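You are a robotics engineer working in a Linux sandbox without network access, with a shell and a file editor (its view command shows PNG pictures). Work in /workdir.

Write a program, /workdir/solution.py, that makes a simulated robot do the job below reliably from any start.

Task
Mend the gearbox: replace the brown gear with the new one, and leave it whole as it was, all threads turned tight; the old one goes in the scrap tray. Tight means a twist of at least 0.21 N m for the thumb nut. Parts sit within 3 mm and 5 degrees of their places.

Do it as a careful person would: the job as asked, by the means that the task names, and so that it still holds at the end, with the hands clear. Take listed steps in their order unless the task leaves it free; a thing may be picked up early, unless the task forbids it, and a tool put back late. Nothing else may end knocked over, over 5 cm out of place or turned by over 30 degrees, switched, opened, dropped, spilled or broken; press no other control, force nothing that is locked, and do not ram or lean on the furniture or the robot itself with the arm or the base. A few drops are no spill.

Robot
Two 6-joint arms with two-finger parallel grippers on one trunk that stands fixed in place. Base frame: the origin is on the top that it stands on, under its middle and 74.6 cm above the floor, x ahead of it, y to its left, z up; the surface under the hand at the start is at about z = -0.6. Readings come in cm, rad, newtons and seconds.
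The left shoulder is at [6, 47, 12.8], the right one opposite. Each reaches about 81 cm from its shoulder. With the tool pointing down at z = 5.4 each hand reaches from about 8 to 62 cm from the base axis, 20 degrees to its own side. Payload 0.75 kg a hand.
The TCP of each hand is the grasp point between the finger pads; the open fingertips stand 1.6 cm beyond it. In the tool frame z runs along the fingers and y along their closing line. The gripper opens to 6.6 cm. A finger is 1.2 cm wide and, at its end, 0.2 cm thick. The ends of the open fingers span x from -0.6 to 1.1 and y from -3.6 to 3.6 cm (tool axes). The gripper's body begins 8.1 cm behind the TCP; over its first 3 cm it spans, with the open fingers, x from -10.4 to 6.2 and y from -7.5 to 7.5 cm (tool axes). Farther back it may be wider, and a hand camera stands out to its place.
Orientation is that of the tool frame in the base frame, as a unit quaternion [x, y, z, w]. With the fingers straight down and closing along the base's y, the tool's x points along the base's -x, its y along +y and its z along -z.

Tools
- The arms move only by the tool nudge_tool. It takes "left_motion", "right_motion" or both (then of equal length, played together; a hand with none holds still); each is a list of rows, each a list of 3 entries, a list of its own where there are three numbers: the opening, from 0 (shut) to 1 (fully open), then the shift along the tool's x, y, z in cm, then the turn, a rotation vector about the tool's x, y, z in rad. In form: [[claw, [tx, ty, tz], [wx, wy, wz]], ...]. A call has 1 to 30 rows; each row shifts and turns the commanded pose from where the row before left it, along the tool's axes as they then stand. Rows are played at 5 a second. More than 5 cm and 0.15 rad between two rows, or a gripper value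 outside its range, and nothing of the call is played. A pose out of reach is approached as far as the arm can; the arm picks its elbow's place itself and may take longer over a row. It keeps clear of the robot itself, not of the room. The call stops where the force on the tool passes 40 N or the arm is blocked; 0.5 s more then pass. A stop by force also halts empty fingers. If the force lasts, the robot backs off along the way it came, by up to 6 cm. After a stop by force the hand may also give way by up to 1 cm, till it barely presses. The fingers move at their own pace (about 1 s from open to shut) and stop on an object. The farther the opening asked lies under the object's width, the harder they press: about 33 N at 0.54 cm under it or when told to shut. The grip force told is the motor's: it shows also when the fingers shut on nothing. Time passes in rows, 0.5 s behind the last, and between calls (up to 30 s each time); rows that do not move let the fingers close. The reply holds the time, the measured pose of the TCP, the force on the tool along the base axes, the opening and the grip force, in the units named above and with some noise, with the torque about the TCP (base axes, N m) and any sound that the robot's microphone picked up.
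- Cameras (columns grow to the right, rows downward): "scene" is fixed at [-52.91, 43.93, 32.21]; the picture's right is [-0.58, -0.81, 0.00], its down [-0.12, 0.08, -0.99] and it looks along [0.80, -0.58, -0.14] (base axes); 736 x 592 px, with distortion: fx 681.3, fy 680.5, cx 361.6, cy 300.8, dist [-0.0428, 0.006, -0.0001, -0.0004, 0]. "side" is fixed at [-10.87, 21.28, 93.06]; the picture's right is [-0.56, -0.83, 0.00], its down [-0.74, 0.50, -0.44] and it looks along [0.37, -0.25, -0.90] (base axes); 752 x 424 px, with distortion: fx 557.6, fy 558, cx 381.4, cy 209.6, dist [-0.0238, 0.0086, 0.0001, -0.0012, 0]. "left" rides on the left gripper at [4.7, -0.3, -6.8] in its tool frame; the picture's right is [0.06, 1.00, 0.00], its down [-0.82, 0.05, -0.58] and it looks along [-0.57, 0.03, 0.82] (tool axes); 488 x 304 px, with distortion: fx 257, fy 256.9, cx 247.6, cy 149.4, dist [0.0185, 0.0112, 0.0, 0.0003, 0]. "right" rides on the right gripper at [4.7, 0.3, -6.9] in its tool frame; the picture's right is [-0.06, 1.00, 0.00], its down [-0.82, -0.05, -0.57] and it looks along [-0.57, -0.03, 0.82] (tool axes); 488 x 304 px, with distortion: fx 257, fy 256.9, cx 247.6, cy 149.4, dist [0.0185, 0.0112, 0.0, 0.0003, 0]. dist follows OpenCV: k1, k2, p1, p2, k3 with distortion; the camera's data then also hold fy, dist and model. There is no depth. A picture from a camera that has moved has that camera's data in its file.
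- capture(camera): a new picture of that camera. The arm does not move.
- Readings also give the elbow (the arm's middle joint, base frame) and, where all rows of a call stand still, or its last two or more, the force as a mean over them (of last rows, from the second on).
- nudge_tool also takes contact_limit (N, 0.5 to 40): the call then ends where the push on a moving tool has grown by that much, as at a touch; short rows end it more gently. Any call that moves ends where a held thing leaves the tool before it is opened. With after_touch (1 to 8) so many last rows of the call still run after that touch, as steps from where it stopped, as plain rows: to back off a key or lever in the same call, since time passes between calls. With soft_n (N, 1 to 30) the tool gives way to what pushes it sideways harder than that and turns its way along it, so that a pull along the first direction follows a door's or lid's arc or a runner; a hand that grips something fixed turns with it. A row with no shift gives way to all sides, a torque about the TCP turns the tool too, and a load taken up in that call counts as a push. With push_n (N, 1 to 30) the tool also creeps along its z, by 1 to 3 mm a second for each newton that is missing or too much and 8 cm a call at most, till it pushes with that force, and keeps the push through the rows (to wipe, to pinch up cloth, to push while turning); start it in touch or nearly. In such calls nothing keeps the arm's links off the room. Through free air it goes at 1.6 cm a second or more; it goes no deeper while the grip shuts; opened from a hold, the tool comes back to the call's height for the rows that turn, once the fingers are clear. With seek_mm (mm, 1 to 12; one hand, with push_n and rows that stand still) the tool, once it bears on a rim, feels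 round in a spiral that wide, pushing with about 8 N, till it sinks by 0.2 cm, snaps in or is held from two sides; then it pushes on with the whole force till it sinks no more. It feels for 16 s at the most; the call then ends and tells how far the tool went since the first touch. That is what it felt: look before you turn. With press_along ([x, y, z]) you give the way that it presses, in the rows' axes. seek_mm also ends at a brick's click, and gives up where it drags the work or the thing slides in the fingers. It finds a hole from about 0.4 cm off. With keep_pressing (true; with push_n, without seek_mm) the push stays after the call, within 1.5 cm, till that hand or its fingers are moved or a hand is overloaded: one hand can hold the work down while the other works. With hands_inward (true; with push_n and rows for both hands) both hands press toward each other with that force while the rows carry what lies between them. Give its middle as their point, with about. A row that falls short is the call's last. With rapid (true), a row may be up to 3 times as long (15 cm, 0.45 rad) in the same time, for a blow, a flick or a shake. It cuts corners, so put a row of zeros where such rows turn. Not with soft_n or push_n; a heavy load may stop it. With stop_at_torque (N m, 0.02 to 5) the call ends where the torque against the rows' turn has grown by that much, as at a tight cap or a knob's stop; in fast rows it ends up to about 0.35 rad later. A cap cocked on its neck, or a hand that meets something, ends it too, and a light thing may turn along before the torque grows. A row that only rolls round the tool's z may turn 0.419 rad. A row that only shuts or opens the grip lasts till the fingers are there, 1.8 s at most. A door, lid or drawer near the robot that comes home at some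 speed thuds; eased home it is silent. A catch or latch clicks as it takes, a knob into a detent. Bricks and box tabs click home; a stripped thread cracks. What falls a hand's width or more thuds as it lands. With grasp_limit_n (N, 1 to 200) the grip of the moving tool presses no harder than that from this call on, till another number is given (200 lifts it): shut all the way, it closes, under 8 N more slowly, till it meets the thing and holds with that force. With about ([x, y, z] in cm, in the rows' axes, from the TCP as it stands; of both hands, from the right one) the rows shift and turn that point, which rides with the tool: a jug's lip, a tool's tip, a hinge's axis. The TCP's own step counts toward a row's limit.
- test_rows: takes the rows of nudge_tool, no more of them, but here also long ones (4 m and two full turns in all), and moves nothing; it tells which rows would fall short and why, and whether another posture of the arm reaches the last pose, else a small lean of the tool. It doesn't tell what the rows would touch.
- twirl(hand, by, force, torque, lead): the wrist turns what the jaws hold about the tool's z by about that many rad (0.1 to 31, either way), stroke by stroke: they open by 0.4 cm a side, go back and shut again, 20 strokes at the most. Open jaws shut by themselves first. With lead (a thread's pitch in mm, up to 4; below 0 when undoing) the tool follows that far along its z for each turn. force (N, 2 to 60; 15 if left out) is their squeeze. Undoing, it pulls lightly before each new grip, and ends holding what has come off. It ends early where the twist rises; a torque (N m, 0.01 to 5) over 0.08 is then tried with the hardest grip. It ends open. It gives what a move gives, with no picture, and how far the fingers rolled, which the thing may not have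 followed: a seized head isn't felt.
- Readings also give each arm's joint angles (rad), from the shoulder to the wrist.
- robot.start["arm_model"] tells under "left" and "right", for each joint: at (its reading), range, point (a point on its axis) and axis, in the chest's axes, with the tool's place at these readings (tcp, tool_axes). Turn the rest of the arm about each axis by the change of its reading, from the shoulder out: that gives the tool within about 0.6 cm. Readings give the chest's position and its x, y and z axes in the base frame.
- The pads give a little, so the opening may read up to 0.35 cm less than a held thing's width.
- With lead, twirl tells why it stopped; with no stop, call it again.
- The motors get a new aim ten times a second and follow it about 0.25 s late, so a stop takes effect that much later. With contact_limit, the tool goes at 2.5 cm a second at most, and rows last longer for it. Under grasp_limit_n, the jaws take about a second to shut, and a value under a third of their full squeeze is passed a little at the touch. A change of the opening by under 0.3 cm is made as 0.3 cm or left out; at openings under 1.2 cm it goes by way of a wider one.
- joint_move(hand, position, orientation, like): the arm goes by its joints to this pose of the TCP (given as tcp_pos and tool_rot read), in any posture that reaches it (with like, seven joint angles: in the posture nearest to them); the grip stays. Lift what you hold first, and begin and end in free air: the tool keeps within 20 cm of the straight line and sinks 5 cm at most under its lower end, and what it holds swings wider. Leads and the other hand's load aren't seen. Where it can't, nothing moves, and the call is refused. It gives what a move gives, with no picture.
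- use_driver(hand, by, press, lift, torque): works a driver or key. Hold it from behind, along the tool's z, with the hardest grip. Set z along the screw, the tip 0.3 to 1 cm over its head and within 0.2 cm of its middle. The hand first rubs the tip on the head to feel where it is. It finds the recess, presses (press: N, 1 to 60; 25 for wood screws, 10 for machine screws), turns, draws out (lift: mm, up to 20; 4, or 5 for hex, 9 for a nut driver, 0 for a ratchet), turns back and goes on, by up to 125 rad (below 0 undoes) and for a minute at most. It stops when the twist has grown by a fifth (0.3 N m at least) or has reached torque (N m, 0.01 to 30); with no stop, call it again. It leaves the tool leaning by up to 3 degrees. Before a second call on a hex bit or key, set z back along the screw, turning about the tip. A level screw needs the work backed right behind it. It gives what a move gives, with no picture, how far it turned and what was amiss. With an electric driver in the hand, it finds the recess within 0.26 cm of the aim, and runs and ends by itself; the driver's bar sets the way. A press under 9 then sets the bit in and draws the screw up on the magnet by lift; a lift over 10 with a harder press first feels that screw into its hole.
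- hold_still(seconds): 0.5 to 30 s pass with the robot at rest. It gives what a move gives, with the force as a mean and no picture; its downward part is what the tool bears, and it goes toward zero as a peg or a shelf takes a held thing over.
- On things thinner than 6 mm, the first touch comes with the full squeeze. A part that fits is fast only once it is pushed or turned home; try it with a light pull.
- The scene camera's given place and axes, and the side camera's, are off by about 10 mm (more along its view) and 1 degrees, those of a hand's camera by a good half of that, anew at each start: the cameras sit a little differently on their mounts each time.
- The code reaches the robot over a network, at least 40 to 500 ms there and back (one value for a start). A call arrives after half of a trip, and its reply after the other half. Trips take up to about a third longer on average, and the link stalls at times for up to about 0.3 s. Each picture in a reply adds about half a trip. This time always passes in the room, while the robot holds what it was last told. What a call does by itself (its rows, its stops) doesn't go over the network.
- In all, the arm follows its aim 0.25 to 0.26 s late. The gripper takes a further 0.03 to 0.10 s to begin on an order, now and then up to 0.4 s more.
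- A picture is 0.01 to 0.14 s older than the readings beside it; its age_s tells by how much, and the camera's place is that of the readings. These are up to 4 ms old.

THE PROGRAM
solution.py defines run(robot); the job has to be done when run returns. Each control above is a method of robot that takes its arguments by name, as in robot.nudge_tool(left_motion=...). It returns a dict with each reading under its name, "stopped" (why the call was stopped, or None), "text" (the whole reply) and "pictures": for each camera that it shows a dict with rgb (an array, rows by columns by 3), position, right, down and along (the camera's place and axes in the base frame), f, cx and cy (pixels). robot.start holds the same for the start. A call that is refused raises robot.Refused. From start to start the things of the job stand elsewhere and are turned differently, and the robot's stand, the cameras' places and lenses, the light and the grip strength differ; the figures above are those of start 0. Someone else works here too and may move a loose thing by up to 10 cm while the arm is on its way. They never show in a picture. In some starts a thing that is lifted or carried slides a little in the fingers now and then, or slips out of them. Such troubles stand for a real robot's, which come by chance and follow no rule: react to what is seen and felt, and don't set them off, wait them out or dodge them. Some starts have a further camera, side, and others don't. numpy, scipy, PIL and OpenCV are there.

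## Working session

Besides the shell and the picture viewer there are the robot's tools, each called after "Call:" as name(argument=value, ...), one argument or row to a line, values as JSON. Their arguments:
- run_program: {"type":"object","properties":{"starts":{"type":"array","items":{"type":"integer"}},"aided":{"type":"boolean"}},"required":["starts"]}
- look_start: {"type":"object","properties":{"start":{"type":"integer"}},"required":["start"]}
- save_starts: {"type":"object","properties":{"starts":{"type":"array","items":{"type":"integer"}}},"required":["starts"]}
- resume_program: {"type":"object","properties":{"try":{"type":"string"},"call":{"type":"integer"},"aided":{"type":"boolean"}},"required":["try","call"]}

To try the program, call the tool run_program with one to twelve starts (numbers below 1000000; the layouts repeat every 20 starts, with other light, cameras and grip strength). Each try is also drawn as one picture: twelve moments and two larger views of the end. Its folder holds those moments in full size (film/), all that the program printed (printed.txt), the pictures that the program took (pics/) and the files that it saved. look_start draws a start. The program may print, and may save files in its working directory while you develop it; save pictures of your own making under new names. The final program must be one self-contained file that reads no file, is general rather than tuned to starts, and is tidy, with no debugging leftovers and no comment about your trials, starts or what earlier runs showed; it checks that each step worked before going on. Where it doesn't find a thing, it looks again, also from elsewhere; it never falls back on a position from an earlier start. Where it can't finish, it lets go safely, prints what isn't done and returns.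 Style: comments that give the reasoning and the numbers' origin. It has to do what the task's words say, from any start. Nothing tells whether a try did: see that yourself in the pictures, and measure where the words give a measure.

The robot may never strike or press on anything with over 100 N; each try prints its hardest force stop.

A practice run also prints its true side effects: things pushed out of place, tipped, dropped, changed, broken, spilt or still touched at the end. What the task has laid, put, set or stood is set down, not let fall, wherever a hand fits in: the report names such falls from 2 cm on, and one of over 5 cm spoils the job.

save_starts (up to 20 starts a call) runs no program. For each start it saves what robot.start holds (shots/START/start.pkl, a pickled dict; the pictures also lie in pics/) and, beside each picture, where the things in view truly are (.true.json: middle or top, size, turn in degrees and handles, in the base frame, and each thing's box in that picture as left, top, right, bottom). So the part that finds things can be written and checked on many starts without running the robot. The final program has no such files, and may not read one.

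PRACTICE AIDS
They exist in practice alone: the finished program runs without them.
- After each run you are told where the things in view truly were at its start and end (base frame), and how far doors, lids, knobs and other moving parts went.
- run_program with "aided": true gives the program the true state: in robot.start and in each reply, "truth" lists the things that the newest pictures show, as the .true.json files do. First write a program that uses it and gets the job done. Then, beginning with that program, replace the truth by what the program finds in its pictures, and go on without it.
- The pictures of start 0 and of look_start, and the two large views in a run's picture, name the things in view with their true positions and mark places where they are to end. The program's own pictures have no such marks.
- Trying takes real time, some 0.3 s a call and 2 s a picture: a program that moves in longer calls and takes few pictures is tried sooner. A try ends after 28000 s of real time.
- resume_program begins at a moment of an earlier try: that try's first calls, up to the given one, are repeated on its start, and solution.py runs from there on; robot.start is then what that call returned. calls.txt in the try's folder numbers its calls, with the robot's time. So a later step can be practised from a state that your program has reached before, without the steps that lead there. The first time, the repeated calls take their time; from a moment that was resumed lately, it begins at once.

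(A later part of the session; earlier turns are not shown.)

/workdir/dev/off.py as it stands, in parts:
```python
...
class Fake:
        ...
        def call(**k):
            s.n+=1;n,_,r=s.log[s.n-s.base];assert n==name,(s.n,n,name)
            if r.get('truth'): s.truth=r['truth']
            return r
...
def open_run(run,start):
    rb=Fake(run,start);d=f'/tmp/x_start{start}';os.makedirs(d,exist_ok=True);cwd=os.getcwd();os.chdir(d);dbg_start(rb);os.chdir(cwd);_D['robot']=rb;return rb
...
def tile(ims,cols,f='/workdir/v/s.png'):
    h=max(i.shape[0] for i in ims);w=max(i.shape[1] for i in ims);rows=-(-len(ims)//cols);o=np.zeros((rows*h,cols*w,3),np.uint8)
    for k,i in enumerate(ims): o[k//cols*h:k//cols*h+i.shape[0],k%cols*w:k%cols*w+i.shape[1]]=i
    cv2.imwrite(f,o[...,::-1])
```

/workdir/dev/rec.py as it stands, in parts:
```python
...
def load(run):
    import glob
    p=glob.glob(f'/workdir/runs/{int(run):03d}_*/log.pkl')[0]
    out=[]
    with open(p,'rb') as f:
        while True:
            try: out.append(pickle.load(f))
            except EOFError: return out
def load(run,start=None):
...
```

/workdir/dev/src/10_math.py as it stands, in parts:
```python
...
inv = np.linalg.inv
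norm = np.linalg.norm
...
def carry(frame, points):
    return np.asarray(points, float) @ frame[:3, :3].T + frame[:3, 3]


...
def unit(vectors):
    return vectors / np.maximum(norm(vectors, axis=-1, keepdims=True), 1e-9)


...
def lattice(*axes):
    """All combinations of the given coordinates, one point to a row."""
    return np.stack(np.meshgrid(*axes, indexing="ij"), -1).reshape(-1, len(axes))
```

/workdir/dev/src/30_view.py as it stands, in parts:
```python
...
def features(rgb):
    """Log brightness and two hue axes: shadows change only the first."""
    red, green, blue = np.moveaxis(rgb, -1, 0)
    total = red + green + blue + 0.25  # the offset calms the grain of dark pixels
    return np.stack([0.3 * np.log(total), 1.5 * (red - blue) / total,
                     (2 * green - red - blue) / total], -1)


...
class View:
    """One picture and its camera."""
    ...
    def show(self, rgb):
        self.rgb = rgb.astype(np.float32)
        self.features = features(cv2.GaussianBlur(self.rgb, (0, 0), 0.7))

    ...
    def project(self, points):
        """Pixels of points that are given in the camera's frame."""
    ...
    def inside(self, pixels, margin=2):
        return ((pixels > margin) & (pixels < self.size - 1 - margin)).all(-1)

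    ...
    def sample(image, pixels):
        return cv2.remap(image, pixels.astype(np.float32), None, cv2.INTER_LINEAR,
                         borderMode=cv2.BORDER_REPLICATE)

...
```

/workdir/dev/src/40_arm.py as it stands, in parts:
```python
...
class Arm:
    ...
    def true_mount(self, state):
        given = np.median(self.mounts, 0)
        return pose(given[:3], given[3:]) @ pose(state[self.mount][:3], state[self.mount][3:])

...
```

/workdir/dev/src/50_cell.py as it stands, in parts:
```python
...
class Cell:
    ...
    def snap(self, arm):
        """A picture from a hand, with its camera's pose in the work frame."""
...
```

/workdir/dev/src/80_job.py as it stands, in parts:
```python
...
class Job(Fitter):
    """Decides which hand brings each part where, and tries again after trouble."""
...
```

```bash
cd /workdir; cat dev/src/70_hands.py dev/src/80_job.py
```

```text
# ----------------------------------------------------------------------------
# Taking, setting down, fitting and screwing
# ----------------------------------------------------------------------------

class Fitter(Scout):
    """The steps in which a hand touches something."""

    # The task asks for 0.21 N m and the reading is good to about 0.05; the fingers
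    # slip round a nut at about 0.6.
    TIGHT, TIGHT_ENOUGH = 0.36, 0.27

    @staticmethod
    def grasp(part, place, turn):
        """The tool's pose for holding a part at a place, turned against it."""
        return place @ upright(z=part.grip_height + TIP, yaw=turn) @ DOWN @ upright(-PAD)

    @staticmethod
    def opening_for(part):
        return min(part.grip_width + 1.8, Arm.OPEN)

    @staticmethod
    def lift_for(part, place):
        """How far a part has to rise from a place to be free."""
        on_pin = norm((place - part.seat)[:2, 3]) < 1
        return max(part.entry - place[2, 3], 0) + 1.7 if on_pin else 2.5

    def strain(self, arm, part, place, turn):
        """How awkward it is to hold a part at a place like this; infinite if it can't be done."""
        tool = self.grasp(part, place, turn)
        postures = [arm.posture(raised(tool, self.lift_for(part, place) + 1.5))]
        postures.append(None if postures[0] is None else arm.posture(tool))
        if postures[1] is None:
            return np.inf
        balls = hand_points(self.opening_for(part))
        room = self.clearance(carry(tool, balls[:, :3]), [part]) - balls[:, 3]
        if room.min() < 0:
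            return np.inf
        cramped = np.maximum(3 * balls[:, 3] - room, 0).max()
        stretched = max(1.0 - postures[0][2], 0) + max(abs(postures[1][5]) - 2.5, 0)
        # The camera should face the plate's middle, whose outline guides the hand.
        facing = -tool[:2, 0] @ unit((0.1, 0) - place[:2, 3]) * min(norm(place[:2, 3]) / 5, 1)
        across = tool[1, 0] ** 2 * (norm(place[:2, 3]) < 5)
        return cramped + 3 * stretched + 0.4 * (1 - facing + across)

    def resting(self, part):
        """A part's pose without the small tilts that are only errors of sight."""
        return levelled(part.place) if tilt_of(part.place) < 5 * DEG else part.place

    def take(self, arm, part, turn):
        """Close the fingers on a part, looking at it on the way down."""
        heading = yaw_of(part.place) + turn
        above = part.shape.high[2] - part.grip_height
        arm.opening = self.opening_for(part)
        self.go(arm, raised(self.grasp(part, self.resting(part), turn), above + 2.5))
        if not self.locate(self.look(arm), part, 0.5, 0.25, 0.03, any_yaw=part.period < 1):
            raise Trouble("the %s is not where it was" % part.name)
        if part in (self.old, self.new):
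            turn = heading - yaw_of(part.place)
        for height, within in ((2.2, 0.15), (0, 0.08)):
            goal = raised(self.grasp(part, self.resting(part), turn), height)
            arm.move(goal, 0.6)
            arm.settle(goal, within, 0.12 + height / 10, 4)
            if norm((goal - arm.tool)[:3, 3]) > 0.4:
                raise Trouble("the hand does not get to the %s" % part.name)
            if height and not self.locate(self.look(arm), part, 0.2, 0.15, 0.03):
                raise Trouble("the %s is not where it was" % part.name)
        self.shut(arm, part)
        self.check_load(arm)

    def shut(self, arm, part):
        arm.grip(0)
        dbg_state(arm, part, "shut")  #DBG
        if abs(arm.width - part.grip_width) > 0.4:
            raise Trouble("the fingers did not close on the %s" % part.name)
        part.pass_to(arm)

    def check_load(self, arm):
        """See how the part sits in the fingers; it may have slid."""
        part, view = arm.load, self.look(arm)
        if not (self.locate(view, part, 0.15, 0.15, 0.04, need=0.7)
                or self.locate(view, part, 0.4, 0.5, 0.15, any_yaw=part.period < 1, need=0.5)):
            raise Trouble("the %s does not sit well in the fingers" % part.name)

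    def lift(self, arm):
        part = arm.load
        goal = raised(arm.tool, self.lift_for(part, part.place))
        for _ in range(3):
            arm.move(goal, 0.35, contact_limit=25)
            dbg_state(arm, part, "lifted")  #DBG
            if goal[2, 3] - arm.tool[2, 3] < 0.8:
                return
        raise Trouble("the %s does not come free" % part.name)

    def lower(self, arm, target, shakes=0):
        """Press the held part down to its target; gives whether it got there.

        The arm is a spring of about 20 N/cm, so aiming at most 0.7 cm below where the
        part is bounds the push. Where the part sticks, it by turns feels round for
        its pin and is twisted, ever more widely, till teeth or flats find each other.
        """
        part, stalls = arm.load, 0
        for _ in range(30):
            left = part.place[2, 3] - target[2, 3]
            aim = raised(target, max(left - (0.5 if stalls else 0.7), -0.4 if shakes else -0.25))
            if shakes and stalls % 2:
                arm.seek()
            else:
                twist = min(stalls, shakes) * min(0.13 / part.shape.high[0], 3 * DEG)
                way = [aim @ upright(yaw=twist * share) for share in (0, 0.5, -0.5, 1, -1, 0)]
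                arm.move([place @ inv(part.local) for place in way], 0.2, turn=twist / 3 + 0.01, free=False)
            dbg_state(arm, part, "lower %d" % stalls)  #DBG
            now = part.place[2, 3] - target[2, 3]
            if now < 0.1 or (now < 0.28 and left - now < 0.1):
                return True
            stalls = stalls + 1 if left - now < 0.2 else 0
            if stalls > max(shakes, 1):
                return not shakes and now < 0.6
        return False

    def let_go(self, arm):
        """Ease the push, open, and leave upward."""
        part = arm.load
        arm.move(arm.tool)
        part.pass_to(None)
        arm.grip(self.opening_for(part))
        arm.move(raised(arm.tool, part.shape.high[2] - part.grip_height + 2), 0.8)
        if not self.locate(self.look(arm), part, 0.2, 0.3, 0.04, any_yaw=part.period < 1):
            raise Trouble("the %s did not stay where it was put" % part.name)

    def set_down(self, arm, target):
        part = arm.load
        self.go(arm, raised(target, 2.0) @ inv(part.local))
        self.check_load(arm)
        arm.move(raised(target, 0.8) @ inv(part.local), 0.4)
        if not self.lower(arm, target):
            raise Trouble("the %s met something on its way down" % part.name)
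        self.let_go(arm)

    def line_up(self, arm, target):
        """Bring the held part to just above its pin, to about half a millimetre."""
        part = arm.load
        over = raised(target, part.entry - target[2, 3])
        self.go(arm, raised(over, 1.7) @ inv(part.local))
        for _ in range(2):
            self.check_load(arm)
            arm.settle(raised(over, 0.35) @ inv(part.local), 0.05, 0.2, 5)
        dbg_state(arm, part, "lined up")  #DBG
        if norm((part.place - target)[:2, 3]) > 0.3:
            raise Trouble("the %s does not get over its place" % part.name)

    def fit(self, arm, target):
        part = arm.load
        for _ in range(3):
            self.line_up(arm, target)
            seated = self.lower(arm, target, shakes=4)
            self.check_load(arm)
            if seated and part.near_seat(0.35):
                return
            self.lift(arm)
        raise Trouble("the %s does not go home" % part.name)

    def sweep(self, arm, nut):
        """The least and the greatest heading between which a hand can turn a nut.

        Both lie an odd sixteenth of a turn from the nut's axes: there the opening
        reads least and the grip is firmest.
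        """
        runs, last = [[]], np.inf
        for heading in yaw_of(nut.place) + (np.arange(16) + 0.5) * np.pi / 4:
            if max(self.strain(arm, nut, nut.seat, heading + more) for more in (-0.15, 0.15)) == np.inf:
                runs.append([])
                continue
            roll = arm.posture(self.grasp(nut, nut.seat, heading))[5]
            if abs(roll - last) > 1.5:  # the wrist's stop lies between
                runs.append([])
            runs[-1].append(heading)
            last = roll
        headings = max(runs, key=len)[:7]
        if len(headings) < 2:
            raise Trouble("there is no room to turn the thumb nut")
        return headings[0], headings[-1]

    def swing(self, arm, nut, first, last, rise=0.0, **options):
        """Turn the hand round a stud; if it holds the nut, follow the thread."""
        low = nut.place[2, 3] + rise
        high = low + (last - first) / (2 * np.pi) * PITCH * (arm.load is nut)
        count = int(abs(last - first) / 0.1) + 2
        hold = inv(nut.local) if arm.load else self.grasp(nut, np.eye(4), 0)
        way = [upright(*nut.seat[:2, 3], height, heading - yaw_of(hold)) @ hold
               for heading, height in np.linspace((first, low), (last, high), count)]
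        stopped = arm.move(way, free=not arm.load, **options)
        if not arm.load:
            arm.settle(way[-1], 0.12, 0.12, 4)
        return stopped

    def regrip(self, arm, nut, first, last):
        nut.pass_to(None)
        arm.grip(self.opening_for(nut))
        self.swing(arm, nut, first, last)
        self.shut(arm, nut)

    def pull(self, arm, nut):
        """Whether a nut follows a pull of some 15 N; on its thread it gives 1 mm at most.

        The last bit of thread may let go only as the pull eases, so both are checked.
        """
        tool = arm.tool
        for by, enough in ((0.8, 0.3), (0, 0.17)):
            arm.move(raised(tool, by), 0.25, free=False, rest=2)
            dbg_state(arm, nut, "pull")  #DBG
            if arm.tool[2, 3] - tool[2, 3] > enough:
                return True
        return False

    def unscrew(self, arm, nut):
        """Ends with the nut in the fingers, off its thread."""
        least, most = self.sweep(arm, nut)
        self.take(arm, nut, least - yaw_of(nut.place))
        for _ in range(int(10 * 2 * np.pi / (most - least))):  # the stud has 8 turns at most
            self.swing(arm, nut, least, most)
            self.check_load(arm)
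            if nut.place[2, 3] > NUT_REST - 0.25 and self.pull(arm, nut):
                return
            self.regrip(arm, nut, most, least)
        raise Trouble("the thumb nut does not come off")

    def start_thread(self, arm, nut):
        """Turn the held nut on its stud under a light push, till a pull does not lift it."""
        for attempt in range(4):
            least, most = self.sweep(arm, nut)
            target = nut.seat @ upright(z=NUT_REST - NUT_Z, yaw=most + yaw_of(nut.place) - yaw_of(arm.tool))
            self.line_up(arm, target)
            arm.move(raised(target, -0.2) @ inv(nut.local), 0.2, free=False)
            dbg_state(arm, nut, "on stud")  #DBG
            if attempt or nut.place[2, 3] > NUT_REST + 0.1:
                arm.seek(width=4)
                dbg_state(arm, nut, "sought")  #DBG
            self.swing(arm, nut, most, least, rise=-0.3)
            self.check_load(arm)
            if nut.near_seat(0.95) and not self.pull(arm, nut):
                return
            self.lift(arm)
        raise Trouble("the thumb nut's thread does not take")

    def run_down(self, arm, nut):
        """Turn a started nut down and tighten it; gives the twist that it reached."""
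        least, most = self.sweep(arm, nut)
        heading = least + (yaw_of(arm.tool) - least + 0.6) % (2 * np.pi) - 0.6
        # The wrist's own friction shows in the torque; the free turns tell how much.
        friction, twists, gently, turned = [0.1], [0.0], True, 0.0
        while turned < 10 * 2 * np.pi:
            if heading < least + 0.05:
                self.regrip(arm, nut, heading, most)
                self.check_load(arm)
                heading, gently = most, True
            # Once the nut bears, 4 degrees add about 0.06 N m.
            step, before = min(4 * DEG if gently else np.pi / 2, heading - least), yaw_of(arm.tool)
            stopped = self.swing(arm, nut, heading, heading - step, **({} if gently else {"stop_at_torque": 0.13}))
            step = wrap(before - yaw_of(arm.tool)) if stopped else step
            heading, turned = heading - step, turned + max(step, 0.1)
            twists.append(arm.torque[2] - np.median(friction))
            dbg_state(arm, nut, "twist %.2f" % twists[-1])  #DBG
            gently = stopped or twists[-1] > 0.1
            if step > 0.5 and not gently:
                friction.append(arm.torque[2])
            # Two readings running, so that it is no stray one. A weak grip may slip before
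            # TIGHT; then many readings have to show enough.
            enough = [twist for twist in twists if twist > self.TIGHT_ENOUGH]
            if min(twists[-2:]) > self.TIGHT or len(enough) > 12:
                return np.mean(sorted(enough)[-2:])
        raise Trouble("the thumb nut does not get tight")
# ----------------------------------------------------------------------------
# The job
# ----------------------------------------------------------------------------

class Job(Fitter):
    """Decides which hand brings each part where, and tries again after trouble."""

    def turns_for(self, part):
        if part is self.bar:
            return [0, np.pi]
        return (np.arange(8) + 0.5 * (part in self.nuts)) * np.pi / 4

    def easiest(self, arm, part, *places):
        """The least strain of one grip on a part at all these places, and its turn."""
        return min((sum(self.strain(arm, part, place, turn) for place in places), turn)
                   for turn in self.turns_for(part))

    def best_heading(self, arm, target, period):
        """Of the targets that are as good as this one, the easiest for the present grip."""
        part = arm.load
        turn = yaw_of(arm.tool) - yaw_of(part.place)
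        return min((target @ upright(yaw=yaw) for yaw in np.arange(0, 2 * np.pi - 0.01, period)),
                   key=lambda place: self.strain(arm, part, place, turn)
                   + 0.1 * abs(wrap(yaw_of(place) - yaw_of(part.place))))

    def free_spot(self, part, arms, turn):
        """A bare place on the table near the part, where all these arms can handle it."""
        marks = np.arange(-40.0, 41)
        spots = lattice(marks, marks, (0,))
        space = np.min([self.clearance(spots + (0, 0, height), [part]) for height in (0.2, 1.0, 2.2)], 0)
        outer = carry(self.work, spots)
        space = np.minimum(space, outer[:, 0] + 2)  # the table may end just behind the mast
        reaches = {arm: norm((outer - arm.chain.points[0])[:, :2], axis=1) for arm in self.arms}
        farthest = np.max([reaches[arm] for arm in arms], 0)
        costs = norm((spots - part.place[:3, 3])[:, :2], axis=1) + 2 * np.maximum(farthest - 48, 0)
        # The narrow strip that both arms reach is kept for passing parts across.
        shared = np.clip(58 - np.max(list(reaches.values()), 0), 0, 6) * 3 * (len(arms) == 1)
        half_length, half_width = part.shape.high[:2]
        options = []
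        for yaw in np.arange(-90, 91, 15) * DEG if part is self.bar else (0,):
            line = np.linspace(-1, 1, 13)[:, None] * (half_length - half_width) * (np.cos(yaw), np.sin(yaw))
            under = (spots[:, None, :2] + line - marks[0]).transpose(2, 0, 1)
            gaps, blocks = (ndimage.map_coordinates(values.reshape(len(marks), -1), under, order=1)
                            for values in (space - half_width, shared))
            total = costs + 6 * np.maximum(4 - gaps.min(1), 0) + blocks.max(1) + 3 * abs(yaw)
            options += [(total[k], *spots[k], yaw) for k in np.flatnonzero((gaps.min(1) > 1.2) & (farthest < 55))]
        for _, *spot in sorted(options)[:400:4]:
            place = upright(*spot)
            if part is self.bar and self.strain(arms[0], part, place, turn) > 3:
                continue
            if all(self.easiest(arm, part, place)[0] < 3 for arm in arms):
                return place
        raise Trouble("there is no free spot for the %s" % part.name)

    def plan(self, part, target):
        """The arm and grip for a part, and the arms that must reach a stop on the table, if any."""
        source, options, givers = self.resting(part), [], []
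        for arm in self.arms:
            strain, turn = self.easiest(arm, part, source)
            options.append((strain + 100 * (target is not None), turn, arm, target is None))
            if target is not None:
                giving = self.easiest(arm, part, target)[0]
                givers.append((giving, arm))
                # A gear or nut fits at any heading, so its two ends do not depend on each other.
                both = (strain + giving, turn) if part.period < 1 else self.easiest(arm, part, source, target)
                options.append((*both, arm, True))
        strain, turn, arm, direct = min(options, key=lambda option: option[0])
        giving, giver = min(givers, key=lambda option: option[0], default=(0, arm))
        dbg("plan", part.name, arm.side, strain, turn / DEG, direct)  #DBG
        if strain + giving == np.inf:
            raise Trouble("no hand reaches the %s or its place" % part.name)
        return arm, turn, [] if direct and target is not None else [arm] + [giver] * (giver is not arm)

    def put_aside(self, arm, spot):
        self.set_down(arm, spot if arm.load is self.bar else self.best_heading(arm, spot, np.pi / 6))

    def pick_up(self, arm, part, turn):
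        if part in self.nuts and part.near_seat(1.0):
            self.unscrew(arm, part)
        else:
            self.take(arm, part, turn)
        self.lift(arm)

    def fetch(self, part, target):
        """Get a part into a hand that reaches the target, by way of the table if need be."""
        for _ in range(3):
            arm, turn, stop = self.plan(part, target)
            spot = self.free_spot(part, stop, turn) if stop else None
            self.pick_up(arm, part, turn)
            if not stop:
                return arm
            self.put_aside(arm, spot)
        raise Trouble("the %s cannot be passed across" % part.name)

    def remove(self, part):
        if self.clearance(carry(part.place, [(0, 0, 0)]), [part]).min() > 3:
            return  # an earlier attempt has left it on the table
        arm, turn, stop = self.plan(part, None)
        spot = self.free_spot(part, stop, turn)
        self.pick_up(arm, part, turn)
        self.put_aside(arm, spot)

    def in_tray(self, part):
        return (abs((inv(self.tray.place) @ part.place)[:3, 3]) < (4.5, 3.0, 1.2)).all()

    def scrap(self, part):
        self.find(self.tray)
        if not self.in_tray(part):
            target = raised(self.tray.place, TRAY_FLOOR)
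            arm = self.fetch(part, target)
            self.put_aside(arm, target)
            self.find(self.tray)
        if not self.in_tray(part):
            raise Trouble("the %s is not in the tray" % part.name)

    def read_teeth(self):
        """See how the pinion and the large gear stand: the new gear and the wheel must match."""
        arm = min(self.arms, key=lambda arm: self.easiest(arm, self.new, self.new.seat)[0])
        for gear in (self.pinion, self.large):
            for heading in (0, 60, -60):
                arm.opening = arm.OPEN
                if (self.go_to_see(arm, gear.seat[:2, 3], 12, heading * DEG - self.state[3])
                        and self.locate(self.look(arm), gear, 0.08, 0.1, 0.01, True, [gear.seat], 0.5)):
                    break
            else:
                raise Trouble("the %s is not in its place" % gear.name)
        pinion, large = (wrap(yaw_of(gear.place), gear.period) for gear in (self.pinion, self.large))
        phase = np.angle(np.exp(-1j * pinion * PINION_TEETH) + np.exp(-1j * large * LARGE_TEETH))
        self.new.seat = upright(GEAR_X, 0, GEAR_Z, phase / GEAR_TEETH)
        self.wheel.seat = upright(PINION_X, 0, WHEEL_Z, pinion)

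    def refit(self, part):
        if part in (self.new, self.bar):
            self.read_teeth()
        arm = self.fetch(part, part.seat)
        self.fit(arm, self.best_heading(arm, part.seat, part.period))
        self.let_go(arm)
        if not part.near_seat(0.3) or tilt_of(part.place) > 4 * DEG:
            raise Trouble("the %s does not sit in its place" % part.name)

    def tighten(self, nut):
        if nut.near_seat(0.9):
            arm, turn, _ = self.plan(nut, None)
            self.take(arm, nut, turn)
        else:
            arm = self.fetch(nut, nut.seat)
            self.start_thread(arm, nut)
        twist = self.run_down(arm, nut)
        self.let_go(arm)
        if not nut.near_seat(0.3):
            raise Trouble("the thumb nut is tight before it is down")
        print("thumb nut tightened to %.2f N m" % twist)

    def free_hands(self):
        """Leave a nut on its thread, set anything else down, and rise from the work."""
        for arm in self.arms:
            part = arm.load
            if part and part.near_seat(1.0 if part in self.nuts else 0.35):
                self.let_go(arm)
            elif part:
                spot = self.free_spot(part, [arm], yaw_of(arm.tool) - yaw_of(part.place))
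                if self.room(arm, arm.tool, arm.width).min() < 1:
                    self.lift(arm)
                self.put_aside(arm, spot)
            elif arm not in self.away:
                arm.grip(min(arm.width + 1.5, arm.OPEN))
                arm.move(raised(arm.tool, max(13.5 - arm.tool[2, 3], 0)), 0.8)
            arm.opening = arm.OPEN

    def persist(self, step, part):
        """Do a step; after trouble, free the hands, see where the part is and begin it anew."""
        for attempt in range(6):
            try:
                if attempt:
                    checkpoint(self, self, "t%d" % self.robot.n)  #DBG
                    self.free_hands()
                    self.find(part)
                return step(part)
            except Trouble as trouble:
                dbg("TROUBLE", trouble, true_of(part))  #DBG
                print("trying again:", trouble)
        raise Trouble("too much trouble with the %s" % part.name)

    def mend(self):
        steps = [(self.remove, part) for part in (self.wheel, *self.nuts, self.bar)]
        steps += [(self.scrap, self.old), (self.refit, self.new), (self.refit, self.bar)]
        steps += [(self.tighten, nut) for nut in self.nuts[::-1]] + [(self.refit, self.wheel)]
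        steps = steps[getattr(self, "done", 0):]  #DBG
        for step, part in steps:
            checkpoint(self, self, "s%d" % getattr(self, "done", 0))  #DBG
            dbg("STEP", step.__name__, part.name)  #DBG
            self.persist(step, part)
            self.done = getattr(self, "done", 0) + 1  #DBG


def run(robot):
    job = Job(robot)
    try:
        job.survey()
        job.mend()
        print("done")
    except Trouble as trouble:
        print("not done:", trouble)
    for arm in job.arms:
        job.withdraw(arm)
```

```bash
cd /workdir; cat dev/dbg.py; cat dev/build.py; cat dev/rec.py; cat o.sh c.sh; ls dev runs | head -120; df -h /workdir | tail -1
```

```text
# development-only logging, appended to the program by build.py
import sys as _sys; _sys.path.insert(0,'/workdir/dev')
from rec import Rec
import pickle as _pickle, atexit as _atexit
np.set_printoptions(precision=2,suppress=True,linewidth=220)
_D=dict(robot=None,f=None,view=None,cell=None)
def dbg(*a):
    if _D['f'] is None: _D['f']=open('out.txt','w')
    print(f"[{_D['robot'].n if _D['robot'] else 0}]",*[round(float(x),3) if isinstance(x,(float,np.floating)) else x for x in a],file=_D['f'],flush=True)
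_KNOWN=('_tcp_pos','_tool_rot','_wrist_force','_torque','_grip_width','_grasp_force','_joint angles','_elbow','z of','mean force')
def dbg_reply(name,r):
    e={k:v for k,v in r.items() if not k.endswith(_KNOWN) and k not in('text','time','chest position','chest axes','truth','pictures') and v is not None}
    if e: dbg('REPLY',name,r.get('time'),e)
def _flush():
    v=_D['view']
    if v is None: return
    s=1.6;im=cv2.resize(np.clip(v.rgb*100,0,255).astype(np.uint8),None,fx=s,fy=s,interpolation=cv2.INTER_CUBIC)
    for o in getattr(v,'drawn',[]):
        for p,w,d in zip(o.pixels,o.weights,o.offsets):
            x,y=np.round((p+.5)*s-.5).astype(int);im[y:y+2,x:x+2]=(0,255,0) if w>0 and abs(d)<1 else (255,0,255)
    cv2.imwrite('v%04d.jpg'%v.n,im[...,::-1],[cv2.IMWRITE_JPEG_QUALITY,92]);_D['view']=None
def dbg_view(v):
    _flush();v.n=_D['robot'].n;_D['view']=v
def true_of(part,near=None):
    rb=_D['robot'];G=_D.get('G')
    if not rb.truth or G is None: return None
    c=[t for t in rb.truth if t['name'].endswith(part.name)]
    if not c: return None
    P=[carry(inv(G),t['centre']) for t in c];near=part.place[:3,3] if near is None else near
    i=int(np.argmin([norm(p[:2]-near[:2]) for p in P]));t=c[i]
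    return np.r_[P[i][:2],t['foot_top_z'][0]-G[2,3],wrap(t['yaw']*DEG-yaw_of(G))/DEG,t['tilt']]
def show(T): return np.r_[T[:3,3],yaw_of(T)/DEG,min(tilt_of(T),np.pi-tilt_of(T))/DEG]
def dbg_located(cell,view,part,best):
    if best[2] is None: return dbg('locate',part.name,'NOTHING')
    view.__dict__.setdefault('drawn',[]).append(view.best)
    extra=('inhand',show(DOWN@inv(part.holder.tool)@best[2])) if part.holder else ()
    dbg('locate',part.name,'hits %.0f share %.2f'%(best[0]/best[1]**3,best[1]),show(best[2]),'true',true_of(part,best[2][:3,3]),*extra)
def dbg_start(robot):
    robot=Rec(robot);_D['robot']=robot
    import os,json,glob
    from truth import truth
    s=int(os.getcwd().split('start')[-1].split('_')[0]);_D['start']=s
    T=robot.start.get('truth') if robot.start.get('time')==0 else None
    if not T or len([t for t in T if t['name']=='thumb nut'])<2: T=truth(s%20)
    _D['T0']=T
    n=sorted([np.array(t['centre']) for t in T if t['name']=='thumb nut'],key=lambda c:-c[1]);u=n[1]-n[0];yaw=np.arctan2(u[1],u[0])
    X={'brass pinion':(-5.5,4.05),'large gear':(4.6,2.6),'brown gear':(-1.45,2.6),'bridge bar':(0,4.45)}
    c=np.mean([(n[0]+n[1])/2-(0,0,5.8)]*2+[np.array(t['centre'])-carry(upright(yaw=yaw),(X[t['name']][0],0,X[t['name']][1])) for t in T if t['name'] in X],0)
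    _D['G']=upright(*c,yaw)
    return robot
def dbg_state(arm,part=None,tag=''):
    dbg('STATE',tag,arm.side,'tool',show(arm.tool),'w',arm.width,arm.squeeze,'F',arm.force,'T',arm.torque,'lag',(arm.lag*1e3).round(),*(('part',show(part.place),'true',true_of(part)) if part else ()))
def checkpoint(obj,cell,name):
    rb=cell.robot;cell.robot=None
    import copyreg,io
    class P(_pickle.Pickler):
        def persistent_id(s,o):
            if isinstance(o,type) and globals().get(o.__name__) is o and o.__module__ not in('builtins',): return o.__name__
            if isinstance(o,Shape):
                for k,v in globals().items():
                    if v is o: return k
    with open(f'cp_{name}.pkl','wb') as f: P(f).dump((obj,cell,rb.n))
    cell.robot=rb;dbg('CHECKPOINT',name)
def restore(robot,run,name):
    import glob
    class U(_pickle.Unpickler):
        def persistent_load(s,k): return globals()[k]
    obj,cell,n=U(open(glob.glob(f"/workdir/runs/{run:03d}_start{_D['start']}/cp_{name}.pkl")[0],'rb')).load()
    cell.robot=robot;robot.n=n
    return obj
def true0(name):
    T=[t for t in _D['T0']+_D.get('seen',[]) if t['name']==name]
    if not T: return None
    t=T[-1];q=carry(inv(_D['G']),t['centre']);return upright(q[0],q[1],0,t['yaw']*DEG-yaw_of(_D['G']))
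def true_leaflet():
    T=true0('leaflet');return None if T is None else show(T@upright(y=-9.65))
def dbg_survey(c,views):
    dbg('work',show(c.work),'true',show(_D['G']))
    _D['views']=views
def dbg_joints(arm,before,commands,free):
    with open('joints.pkl','ab') as f: _pickle.dump((_D['robot'].n,arm.side,before[0],before[1],np.array(commands),arm.joints,free,arm.chain.forward(arm.joints)[1],arm.force),f)
import sys,glob,re
"""build.py final | build.py dev [experiment.py]"""
src='\n\n'.join(open(f).read() for f in sorted(glob.glob('/workdir/dev/src/[0-9]*.py')))
if sys.argv[1]=='final':
    src=''.join(l for l in src.splitlines(True) if '#DBG' not in l)
else:
    src+='\n\n'+open('/workdir/dev/dbg.py').read()
    if len(sys.argv)>2: src+='\n\n'+open(sys.argv[2]).read()
    src+='''
_run=run
def run(robot):
    try: _run(dbg_start(robot))
    finally: _flush()
'''
open('/workdir/solution.py','w').write(src);compile(src,'solution.py','exec')
import pickle, numpy as np
class Rec:
    """Development wrapper: logs each call and reply."""
    def __init__(s,robot):
        s._r=robot; s.start=robot.start; s.Refused=robot.Refused; s.f=open('log.pkl','wb'); s.n=0
        s.truth=robot.start.get('truth')
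        pickle.dump(('start',{},robot.start),s.f)
    def __getattr__(s,name):
        def call(**k):
            s.n+=1
            try: r=getattr(s._r,name)(**k)
            except s.Refused as e:
                pickle.dump((name,k,{'refused':str(e)}),s.f); s.f.flush(); raise
            pickle.dump((name,k,r),s.f); s.f.flush()
            if r.get('truth'): s.truth=r['truth']
            return r
        return call
def load(run):
    import glob
    p=glob.glob(f'/workdir/runs/{int(run):03d}_*/log.pkl')[0]
    out=[]
    with open(p,'rb') as f:
        while True:
            try: out.append(pickle.load(f))
            except EOFError: return out
def load(run,start=None):
    import glob
    p=glob.glob(f'/workdir/runs/{int(run):03d}_start{"*" if start is None else start}/log.pkl')[0]
    out=[]
    with open(p,'rb') as f:
        while True:
            try: out.append(pickle.load(f))
            except EOFError: return out
#!/bin/bash
# o.sh run [start]: compact log
cat runs/$(printf %03d $1)_start${2:-*}/out.txt | sed 's/lag \[[^]]*\]//; s/  */ /g; s/\[ /[/g; s/ \]/]/g' | cut -c1-200
#!/bin/bash
# very compact log
./o.sh $1 $2 | grep -v -e learn -e spot | sed 's/ w \([0-9.]*\) [0-9.]* F/ w\1 F/; s/STATE //; s/ \(left\|right\) tool \[[^]]*\]//; s/locate //; s/hits //; s/share //; s/inhand/ih/; s/REPLY nudge_tool//; s/; the commanded.*//' | cut -c1-170
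dev:
__pycache__
build.py
bundle.py
dbg.py
e1.py
e2.py
ec.py
ed.py
ex0.py
geo.py
j1.py
joints.pkl
k1.py
k2.py
kin0.py
lib.py
m1.py
m2.py
m3.py
m4.py
m5.py
m6.py
off.py
rec.py
sheet.py
src
truth.py

runs:
002_start0
003_start0
004_start9
005_start16
005_start9
006_start16
007_start15
007_start16
007_start8
008_start16
009_start16
010_start16
011_start16
012_start16
013_start16
014_start1
014_start13
014_start5
014_start9
015_start1
015_start2
016_start1
017_start2
018_start2
019_start2
020_start2
021_start0
021_start1
021_start2
021_start5
022_start2
023_start2
024_start2
025_start2
026_start2
027_start2
028_start2
029_start0
029_start1
029_start3
029_start4
029_start5
029_start6
/dev/vda        252G  2.6G   79G   4% /
```

```bash
cd /workdir/dev; cat > m7.py <<'E'
from off import *
from off import _D
import off,time
out={}
ims=[]
for run,s in [(29,0),(29,1),(29,3),(29,4),(29,5),(29,6),(17,2)]:
    rb=open_run(run,s);c=Job(rb)
    # first 14 captures
    views=[]
    for i,(n,k,r) in enumerate(rb.log):
        if i==0: continue
        if n=='capture':
            arm=[a for a in c.arms if a.side==k['camera']][0]
            views.append(c.snap(arm))
            if len(views)>=14: break
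        else: c.call(n)
    for a in c.arms:
        vs=[v for v in views if v.arm is a]
        print(s,a.side,len(vs),[v.width for v in vs])
        if s in (1,4,5):
            ims.append(np.clip(np.mean([v.rgb for v in vs[:4]],0)*130,0,255).astype(np.uint8))
tile(ims,2)
E
python3 m7.py
```

```text
0 left 7 [6.6, 6.6, 6.6, 6.6, 6.6, 6.6, 6.6]
0 right 7 [6.6, 6.6, 6.6, 6.6, 6.6, 6.6, 6.6]
1 left 7 [6.6, 6.6, 6.6, 6.6, 6.6, 6.6, 6.6]
1 right 7 [6.6, 6.6, 6.6, 6.6, 6.6, 6.6, 6.6]
3 left 7 [6.61, 6.61, 6.61, 6.61, 6.61, 6.61, 6.61]
3 right 7 [6.61, 6.61, 6.61, 6.61, 6.61, 6.61, 6.61]
4 left 7 [6.6, 6.6, 6.6, 6.6, 6.6, 6.6, 6.6]
4 right 7 [6.6, 6.6, 6.6, 6.6, 6.6, 6.6, 6.6]
5 left 7 [6.59, 6.59, 6.59, 6.59, 6.59, 6.59, 6.59]
5 right 7 [6.59, 6.59, 6.59, 6.59, 6.59, 6.59, 6.59]
6 left 7 [6.6, 6.6, 6.6, 6.6, 6.6, 6.6, 6.6]
6 right 7 [6.6, 6.6, 6.6, 6.6, 6.6, 6.6, 6.6]
2 left 7 [6.61, 6.61, 6.61, 6.61, 6.61, 6.61, 6.61]
2 right 7 [6.61, 6.61, 6.61, 6.61, 6.61, 6.61, 6.61]
```

View /workdir/v/s.png

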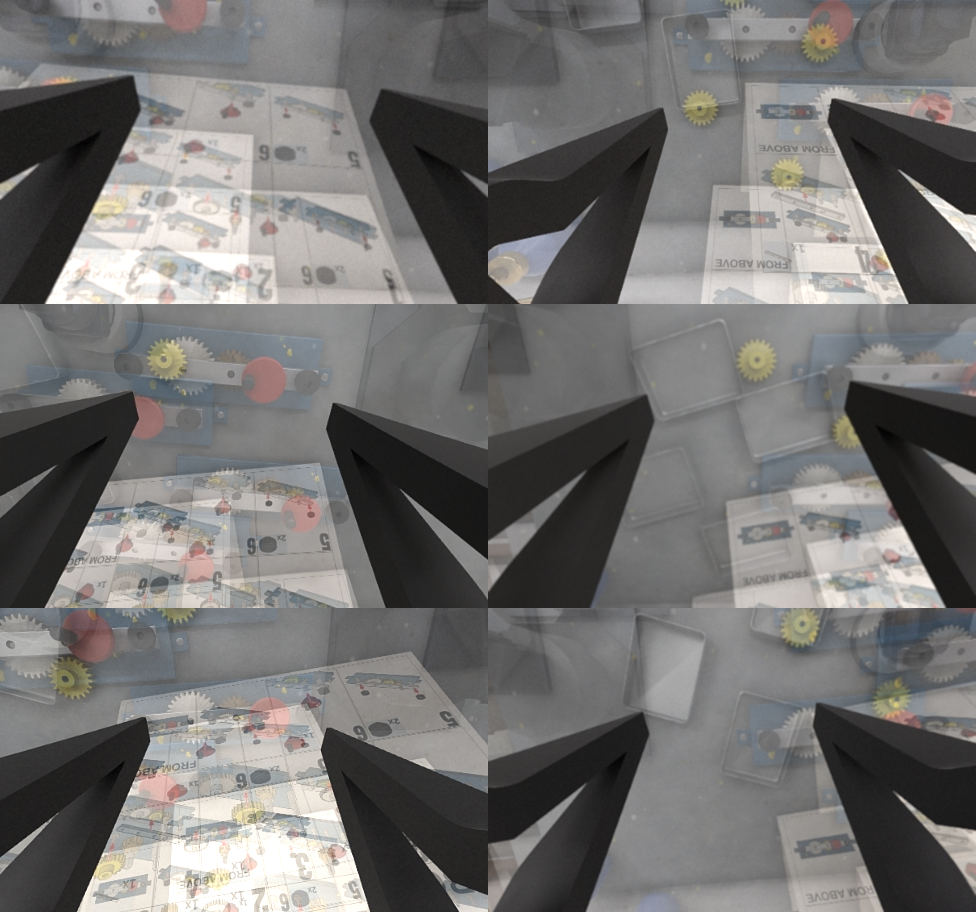

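```bash
cd /workdir/dev; cat > m7.py <<'E'
from off import *
from off import _D
import off,time,pickle
out={}
for run,s in [(29,0),(29,1),(29,3),(29,4),(29,5),(29,6),(17,2),(14,13),(14,9),(21,5)]:
    rb=open_run(run,s);c=Job(rb)
    views=[]
    for i,(n,k,r) in enumerate(rb.log):
        if i==0: continue
        if n=='capture':
            arm=[a for a in c.arms if a.side==k['camera']][0]
            views.append(c.snap(arm))
            if len(views)>=14: break
        else: c.call(n)
    for a in c.arms:
        vs=[v for v in views if v.arm is a]
        v=vs[0]
        out[run,s,a.side]=dict(rgbs=[v.rgb.astype(np.float16) for v in vs],f=v.focal,c=v.centre,lens=v.lens,mount=a.true_mount(c.state),w=v.width)
pickle.dump(out,open('/tmp/mounts.pkl','wb'))
E
python3 m7.py
cat > m8.py <<'E'
from off import *
import pickle,time
D=pickle.load(open('/tmp/mounts.pkl','rb'))
def mk(d,n=4):
    v=View.__new__(View);v.size=np.array([488,304]);v.focal=d['f'];v.centre=d['c'];v.lens=d['lens'];v.show(np.mean(np.array(d['rgbs'][:n],np.float32),0));return v
tip,root=(-0.123, 0.86, -0.01, 0.144, 1.465), (-2.539, 2.236, 0.633, 2.849, -5)
def lines(w):
    out=[]
    for side in(-1,1):
        P=lambda s,i,j:np.array([s[i],side*(w/2+s[j]),s[4]])
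        out+=[(P(tip,0,2),P(root,0,2),.6,20),(P(tip,1,2),P(root,1,2),.6,12),(P(tip,1,3),P(root,1,3),.6,12),(P(tip,0,2),P(tip,1,2),1,8)]
    return out
ims=[]
for key,d in D.items():
    v=mk(d);t=time.time()
    pts=[];al=[];mid=[]
    for a,b,e,n in lines(d['w']):
        s=np.linspace(.08,e-.08,n)[:,None];pts.append(a+s*(b-a));al.append(np.tile(unit(b-a),(n,1)));mid.append(np.tile([.3,a[1],0],(n,1)))
    pts,al,mid=map(np.concatenate,(pts,al,mid));T=inv(d['mount'])
    p=v.project(carry(T,pts));nr=unit(v.project(carry(T,pts+.01*al))-p)[:,::-1]*(1,-1);nr*=-np.sign((nr*(v.project(carry(T,pts+.01*(mid-pts)))-p)).sum(1))[:,None]
    g=np.dstack(np.gradient(cv2.GaussianBlur(v.features[...,0],(0,0),1.5))[::-1]);g=g/(norm(g,axis=2,keepdims=True)+.015)
    sh=lattice(np.arange(-1.2,1.21,.08),np.arange(-1.2,1.21,.08),np.arange(-3.2,3.21,.16))
    px=v.project(carry(T,pts)[None]+sh[:,None])
    sc=np.concatenate([((v.sample(g,q)*nr).sum(2)*v.inside(q)).sum(1) for q in np.array_split(px,3)])
    k=sc.argmax();far=norm((sh-sh[k])*(1,1,.5),axis=1)>.3
    print(key,sh[k],'%.1f next %.1f'%(sc[k],sc[far].max()),sh[far][sc[far].argmax()],'%.1fs'%(time.time()-t))
    im=np.clip(v.rgb*170,0,255).astype(np.uint8)
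    for q in px[k]: cv2.circle(im,tuple(np.round(q).astype(int)),0,(0,255,0),-1)
    if key[1] in(1,4,5) and key[0]==29: ims.append(cv2.resize(im[50:250],None,fx=1.6,fy=1.6))
tile(ims,2)
E
python3 m8.py
```

```text
Traceback (most recent call last):
  File "/workdir/dev/m7.py", line 17, in <module>
    v=vs[0]
      ~~^^^
IndexError: list index out of range
Traceback (most recent call last):
  File "/workdir/dev/m8.py", line 3, in <module>
    D=pickle.load(open('/tmp/mounts.pkl','rb'))
                  ~~~~^^^^^^^^^^^^^^^^^^^^^^^^
FileNotFoundError: [Errno 2] No such file or directory: '/tmp/mounts.pkl'
```

View /workdir/v/s.png

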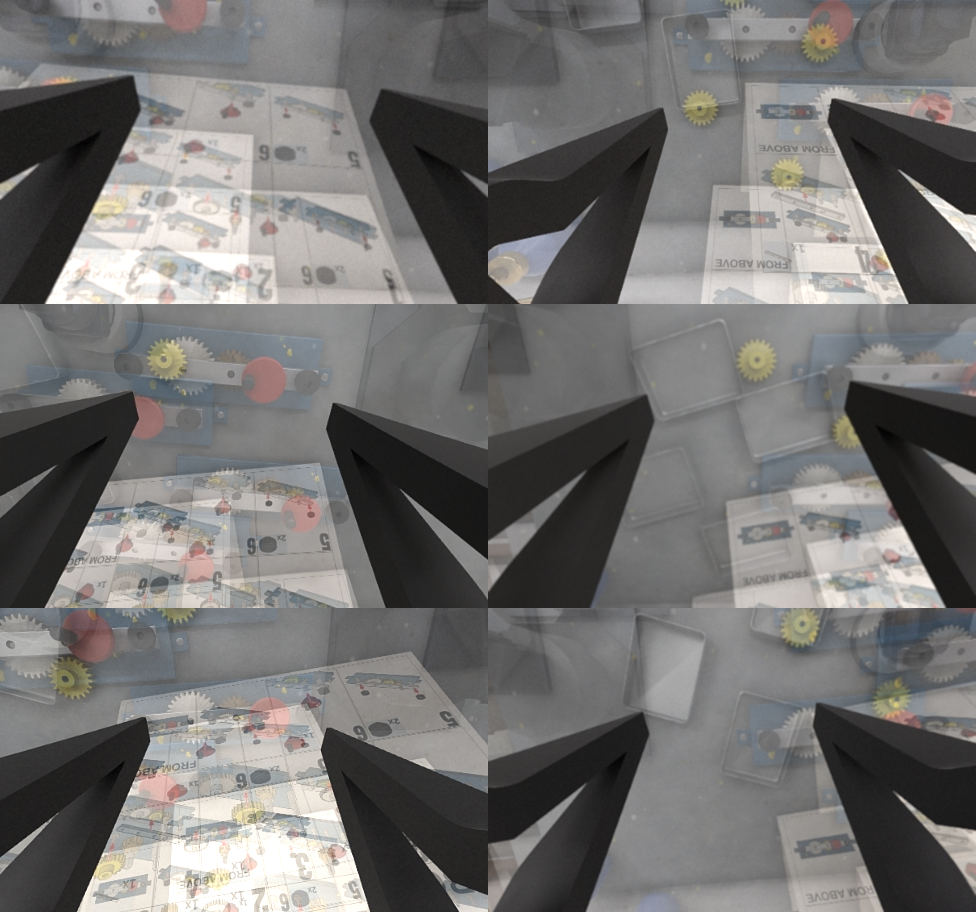

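```bash
cd /workdir/dev; sed -i 's/        v=vs\[0\]/        if len(vs)<3: continue\n        v=vs[0]/' m7.py; python3 m7.py && python3 m8.py
```

```text
(29, 0, 'left') [ 0.16 -0.16  0.  ] 76.5 next 54.5 [ 0.16  0.08 -0.48] 0.6s
(29, 0, 'right') [ 0.16  0.48 -0.32] 76.7 next 48.8 [0.32 0.32 0.16] 0.4s
(29, 1, 'left') [ 0.32 -0.24 -2.24] 65.5 next 49.6 [ 0.08 -0.4  -1.6 ] 0.4s
(29, 1, 'right') [ 0.4  -0.16  0.8 ] 78.2 next 59.0 [ 0.4  -0.4   1.28] 0.4s
(29, 3, 'left') [-0.48 -0.32 -0.32] 72.9 next 49.5 [-0.64 -0.48  0.16] 0.4s
(29, 3, 'right') [ 0.   -0.32  0.48] 76.8 next 56.5 [ 0.   -0.08  0.  ] 0.4s
(29, 4, 'left') [-0.4  -0.24 -0.64] 75.5 next 51.5 [-0.32 -0.48  0.  ] 0.4s
(29, 4, 'right') [ 0.4  -0.48 -0.8 ] 73.0 next 51.3 [ 0.56 -0.72 -0.32] 0.4s
(29, 5, 'left') [-0.4   0.32  0.16] 75.4 next 53.9 [-0.4   0.08  0.64] 0.4s
(29, 5, 'right') [-0.32 -0.24  0.48] 75.1 next 54.5 [-0.24 -0.48  0.96] 0.4s
(29, 6, 'left') [-0.4   0.   -0.16] 75.5 next 53.1 [-0.48 -0.24  0.32] 0.4s
(29, 6, 'right') [-0.08 -0.16  0.64] 77.2 next 59.0 [-0.08 -0.4   1.12] 0.5s
(17, 2, 'left') [-0.32  0.32  0.32] 75.9 next 53.6 [-0.32  0.56 -0.16] 0.4s
(17, 2, 'right') [ 0.   -0.32  0.  ] 77.1 next 54.4 [ 0.08 -0.56  0.48] 0.4s
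(14, 13, 'left') [-0.32  0.24 -0.16] 63.8 next 61.7 [-0.32  0.08  0.48] 0.4s
(14, 13, 'right') [ 0.16 -0.48 -0.32] 71.6 next 68.8 [ 0.16 -0.64  0.32] 0.4s
(14, 9, 'left') [-0.24  0.32 -0.64] 71.1 next 68.4 [-0.24  0.16  0.  ] 0.4s
(14, 9, 'right') [-0.24  0.16 -0.16] 41.5 next 41.3 [-0.16  0.4  -1.44] 0.4s
```

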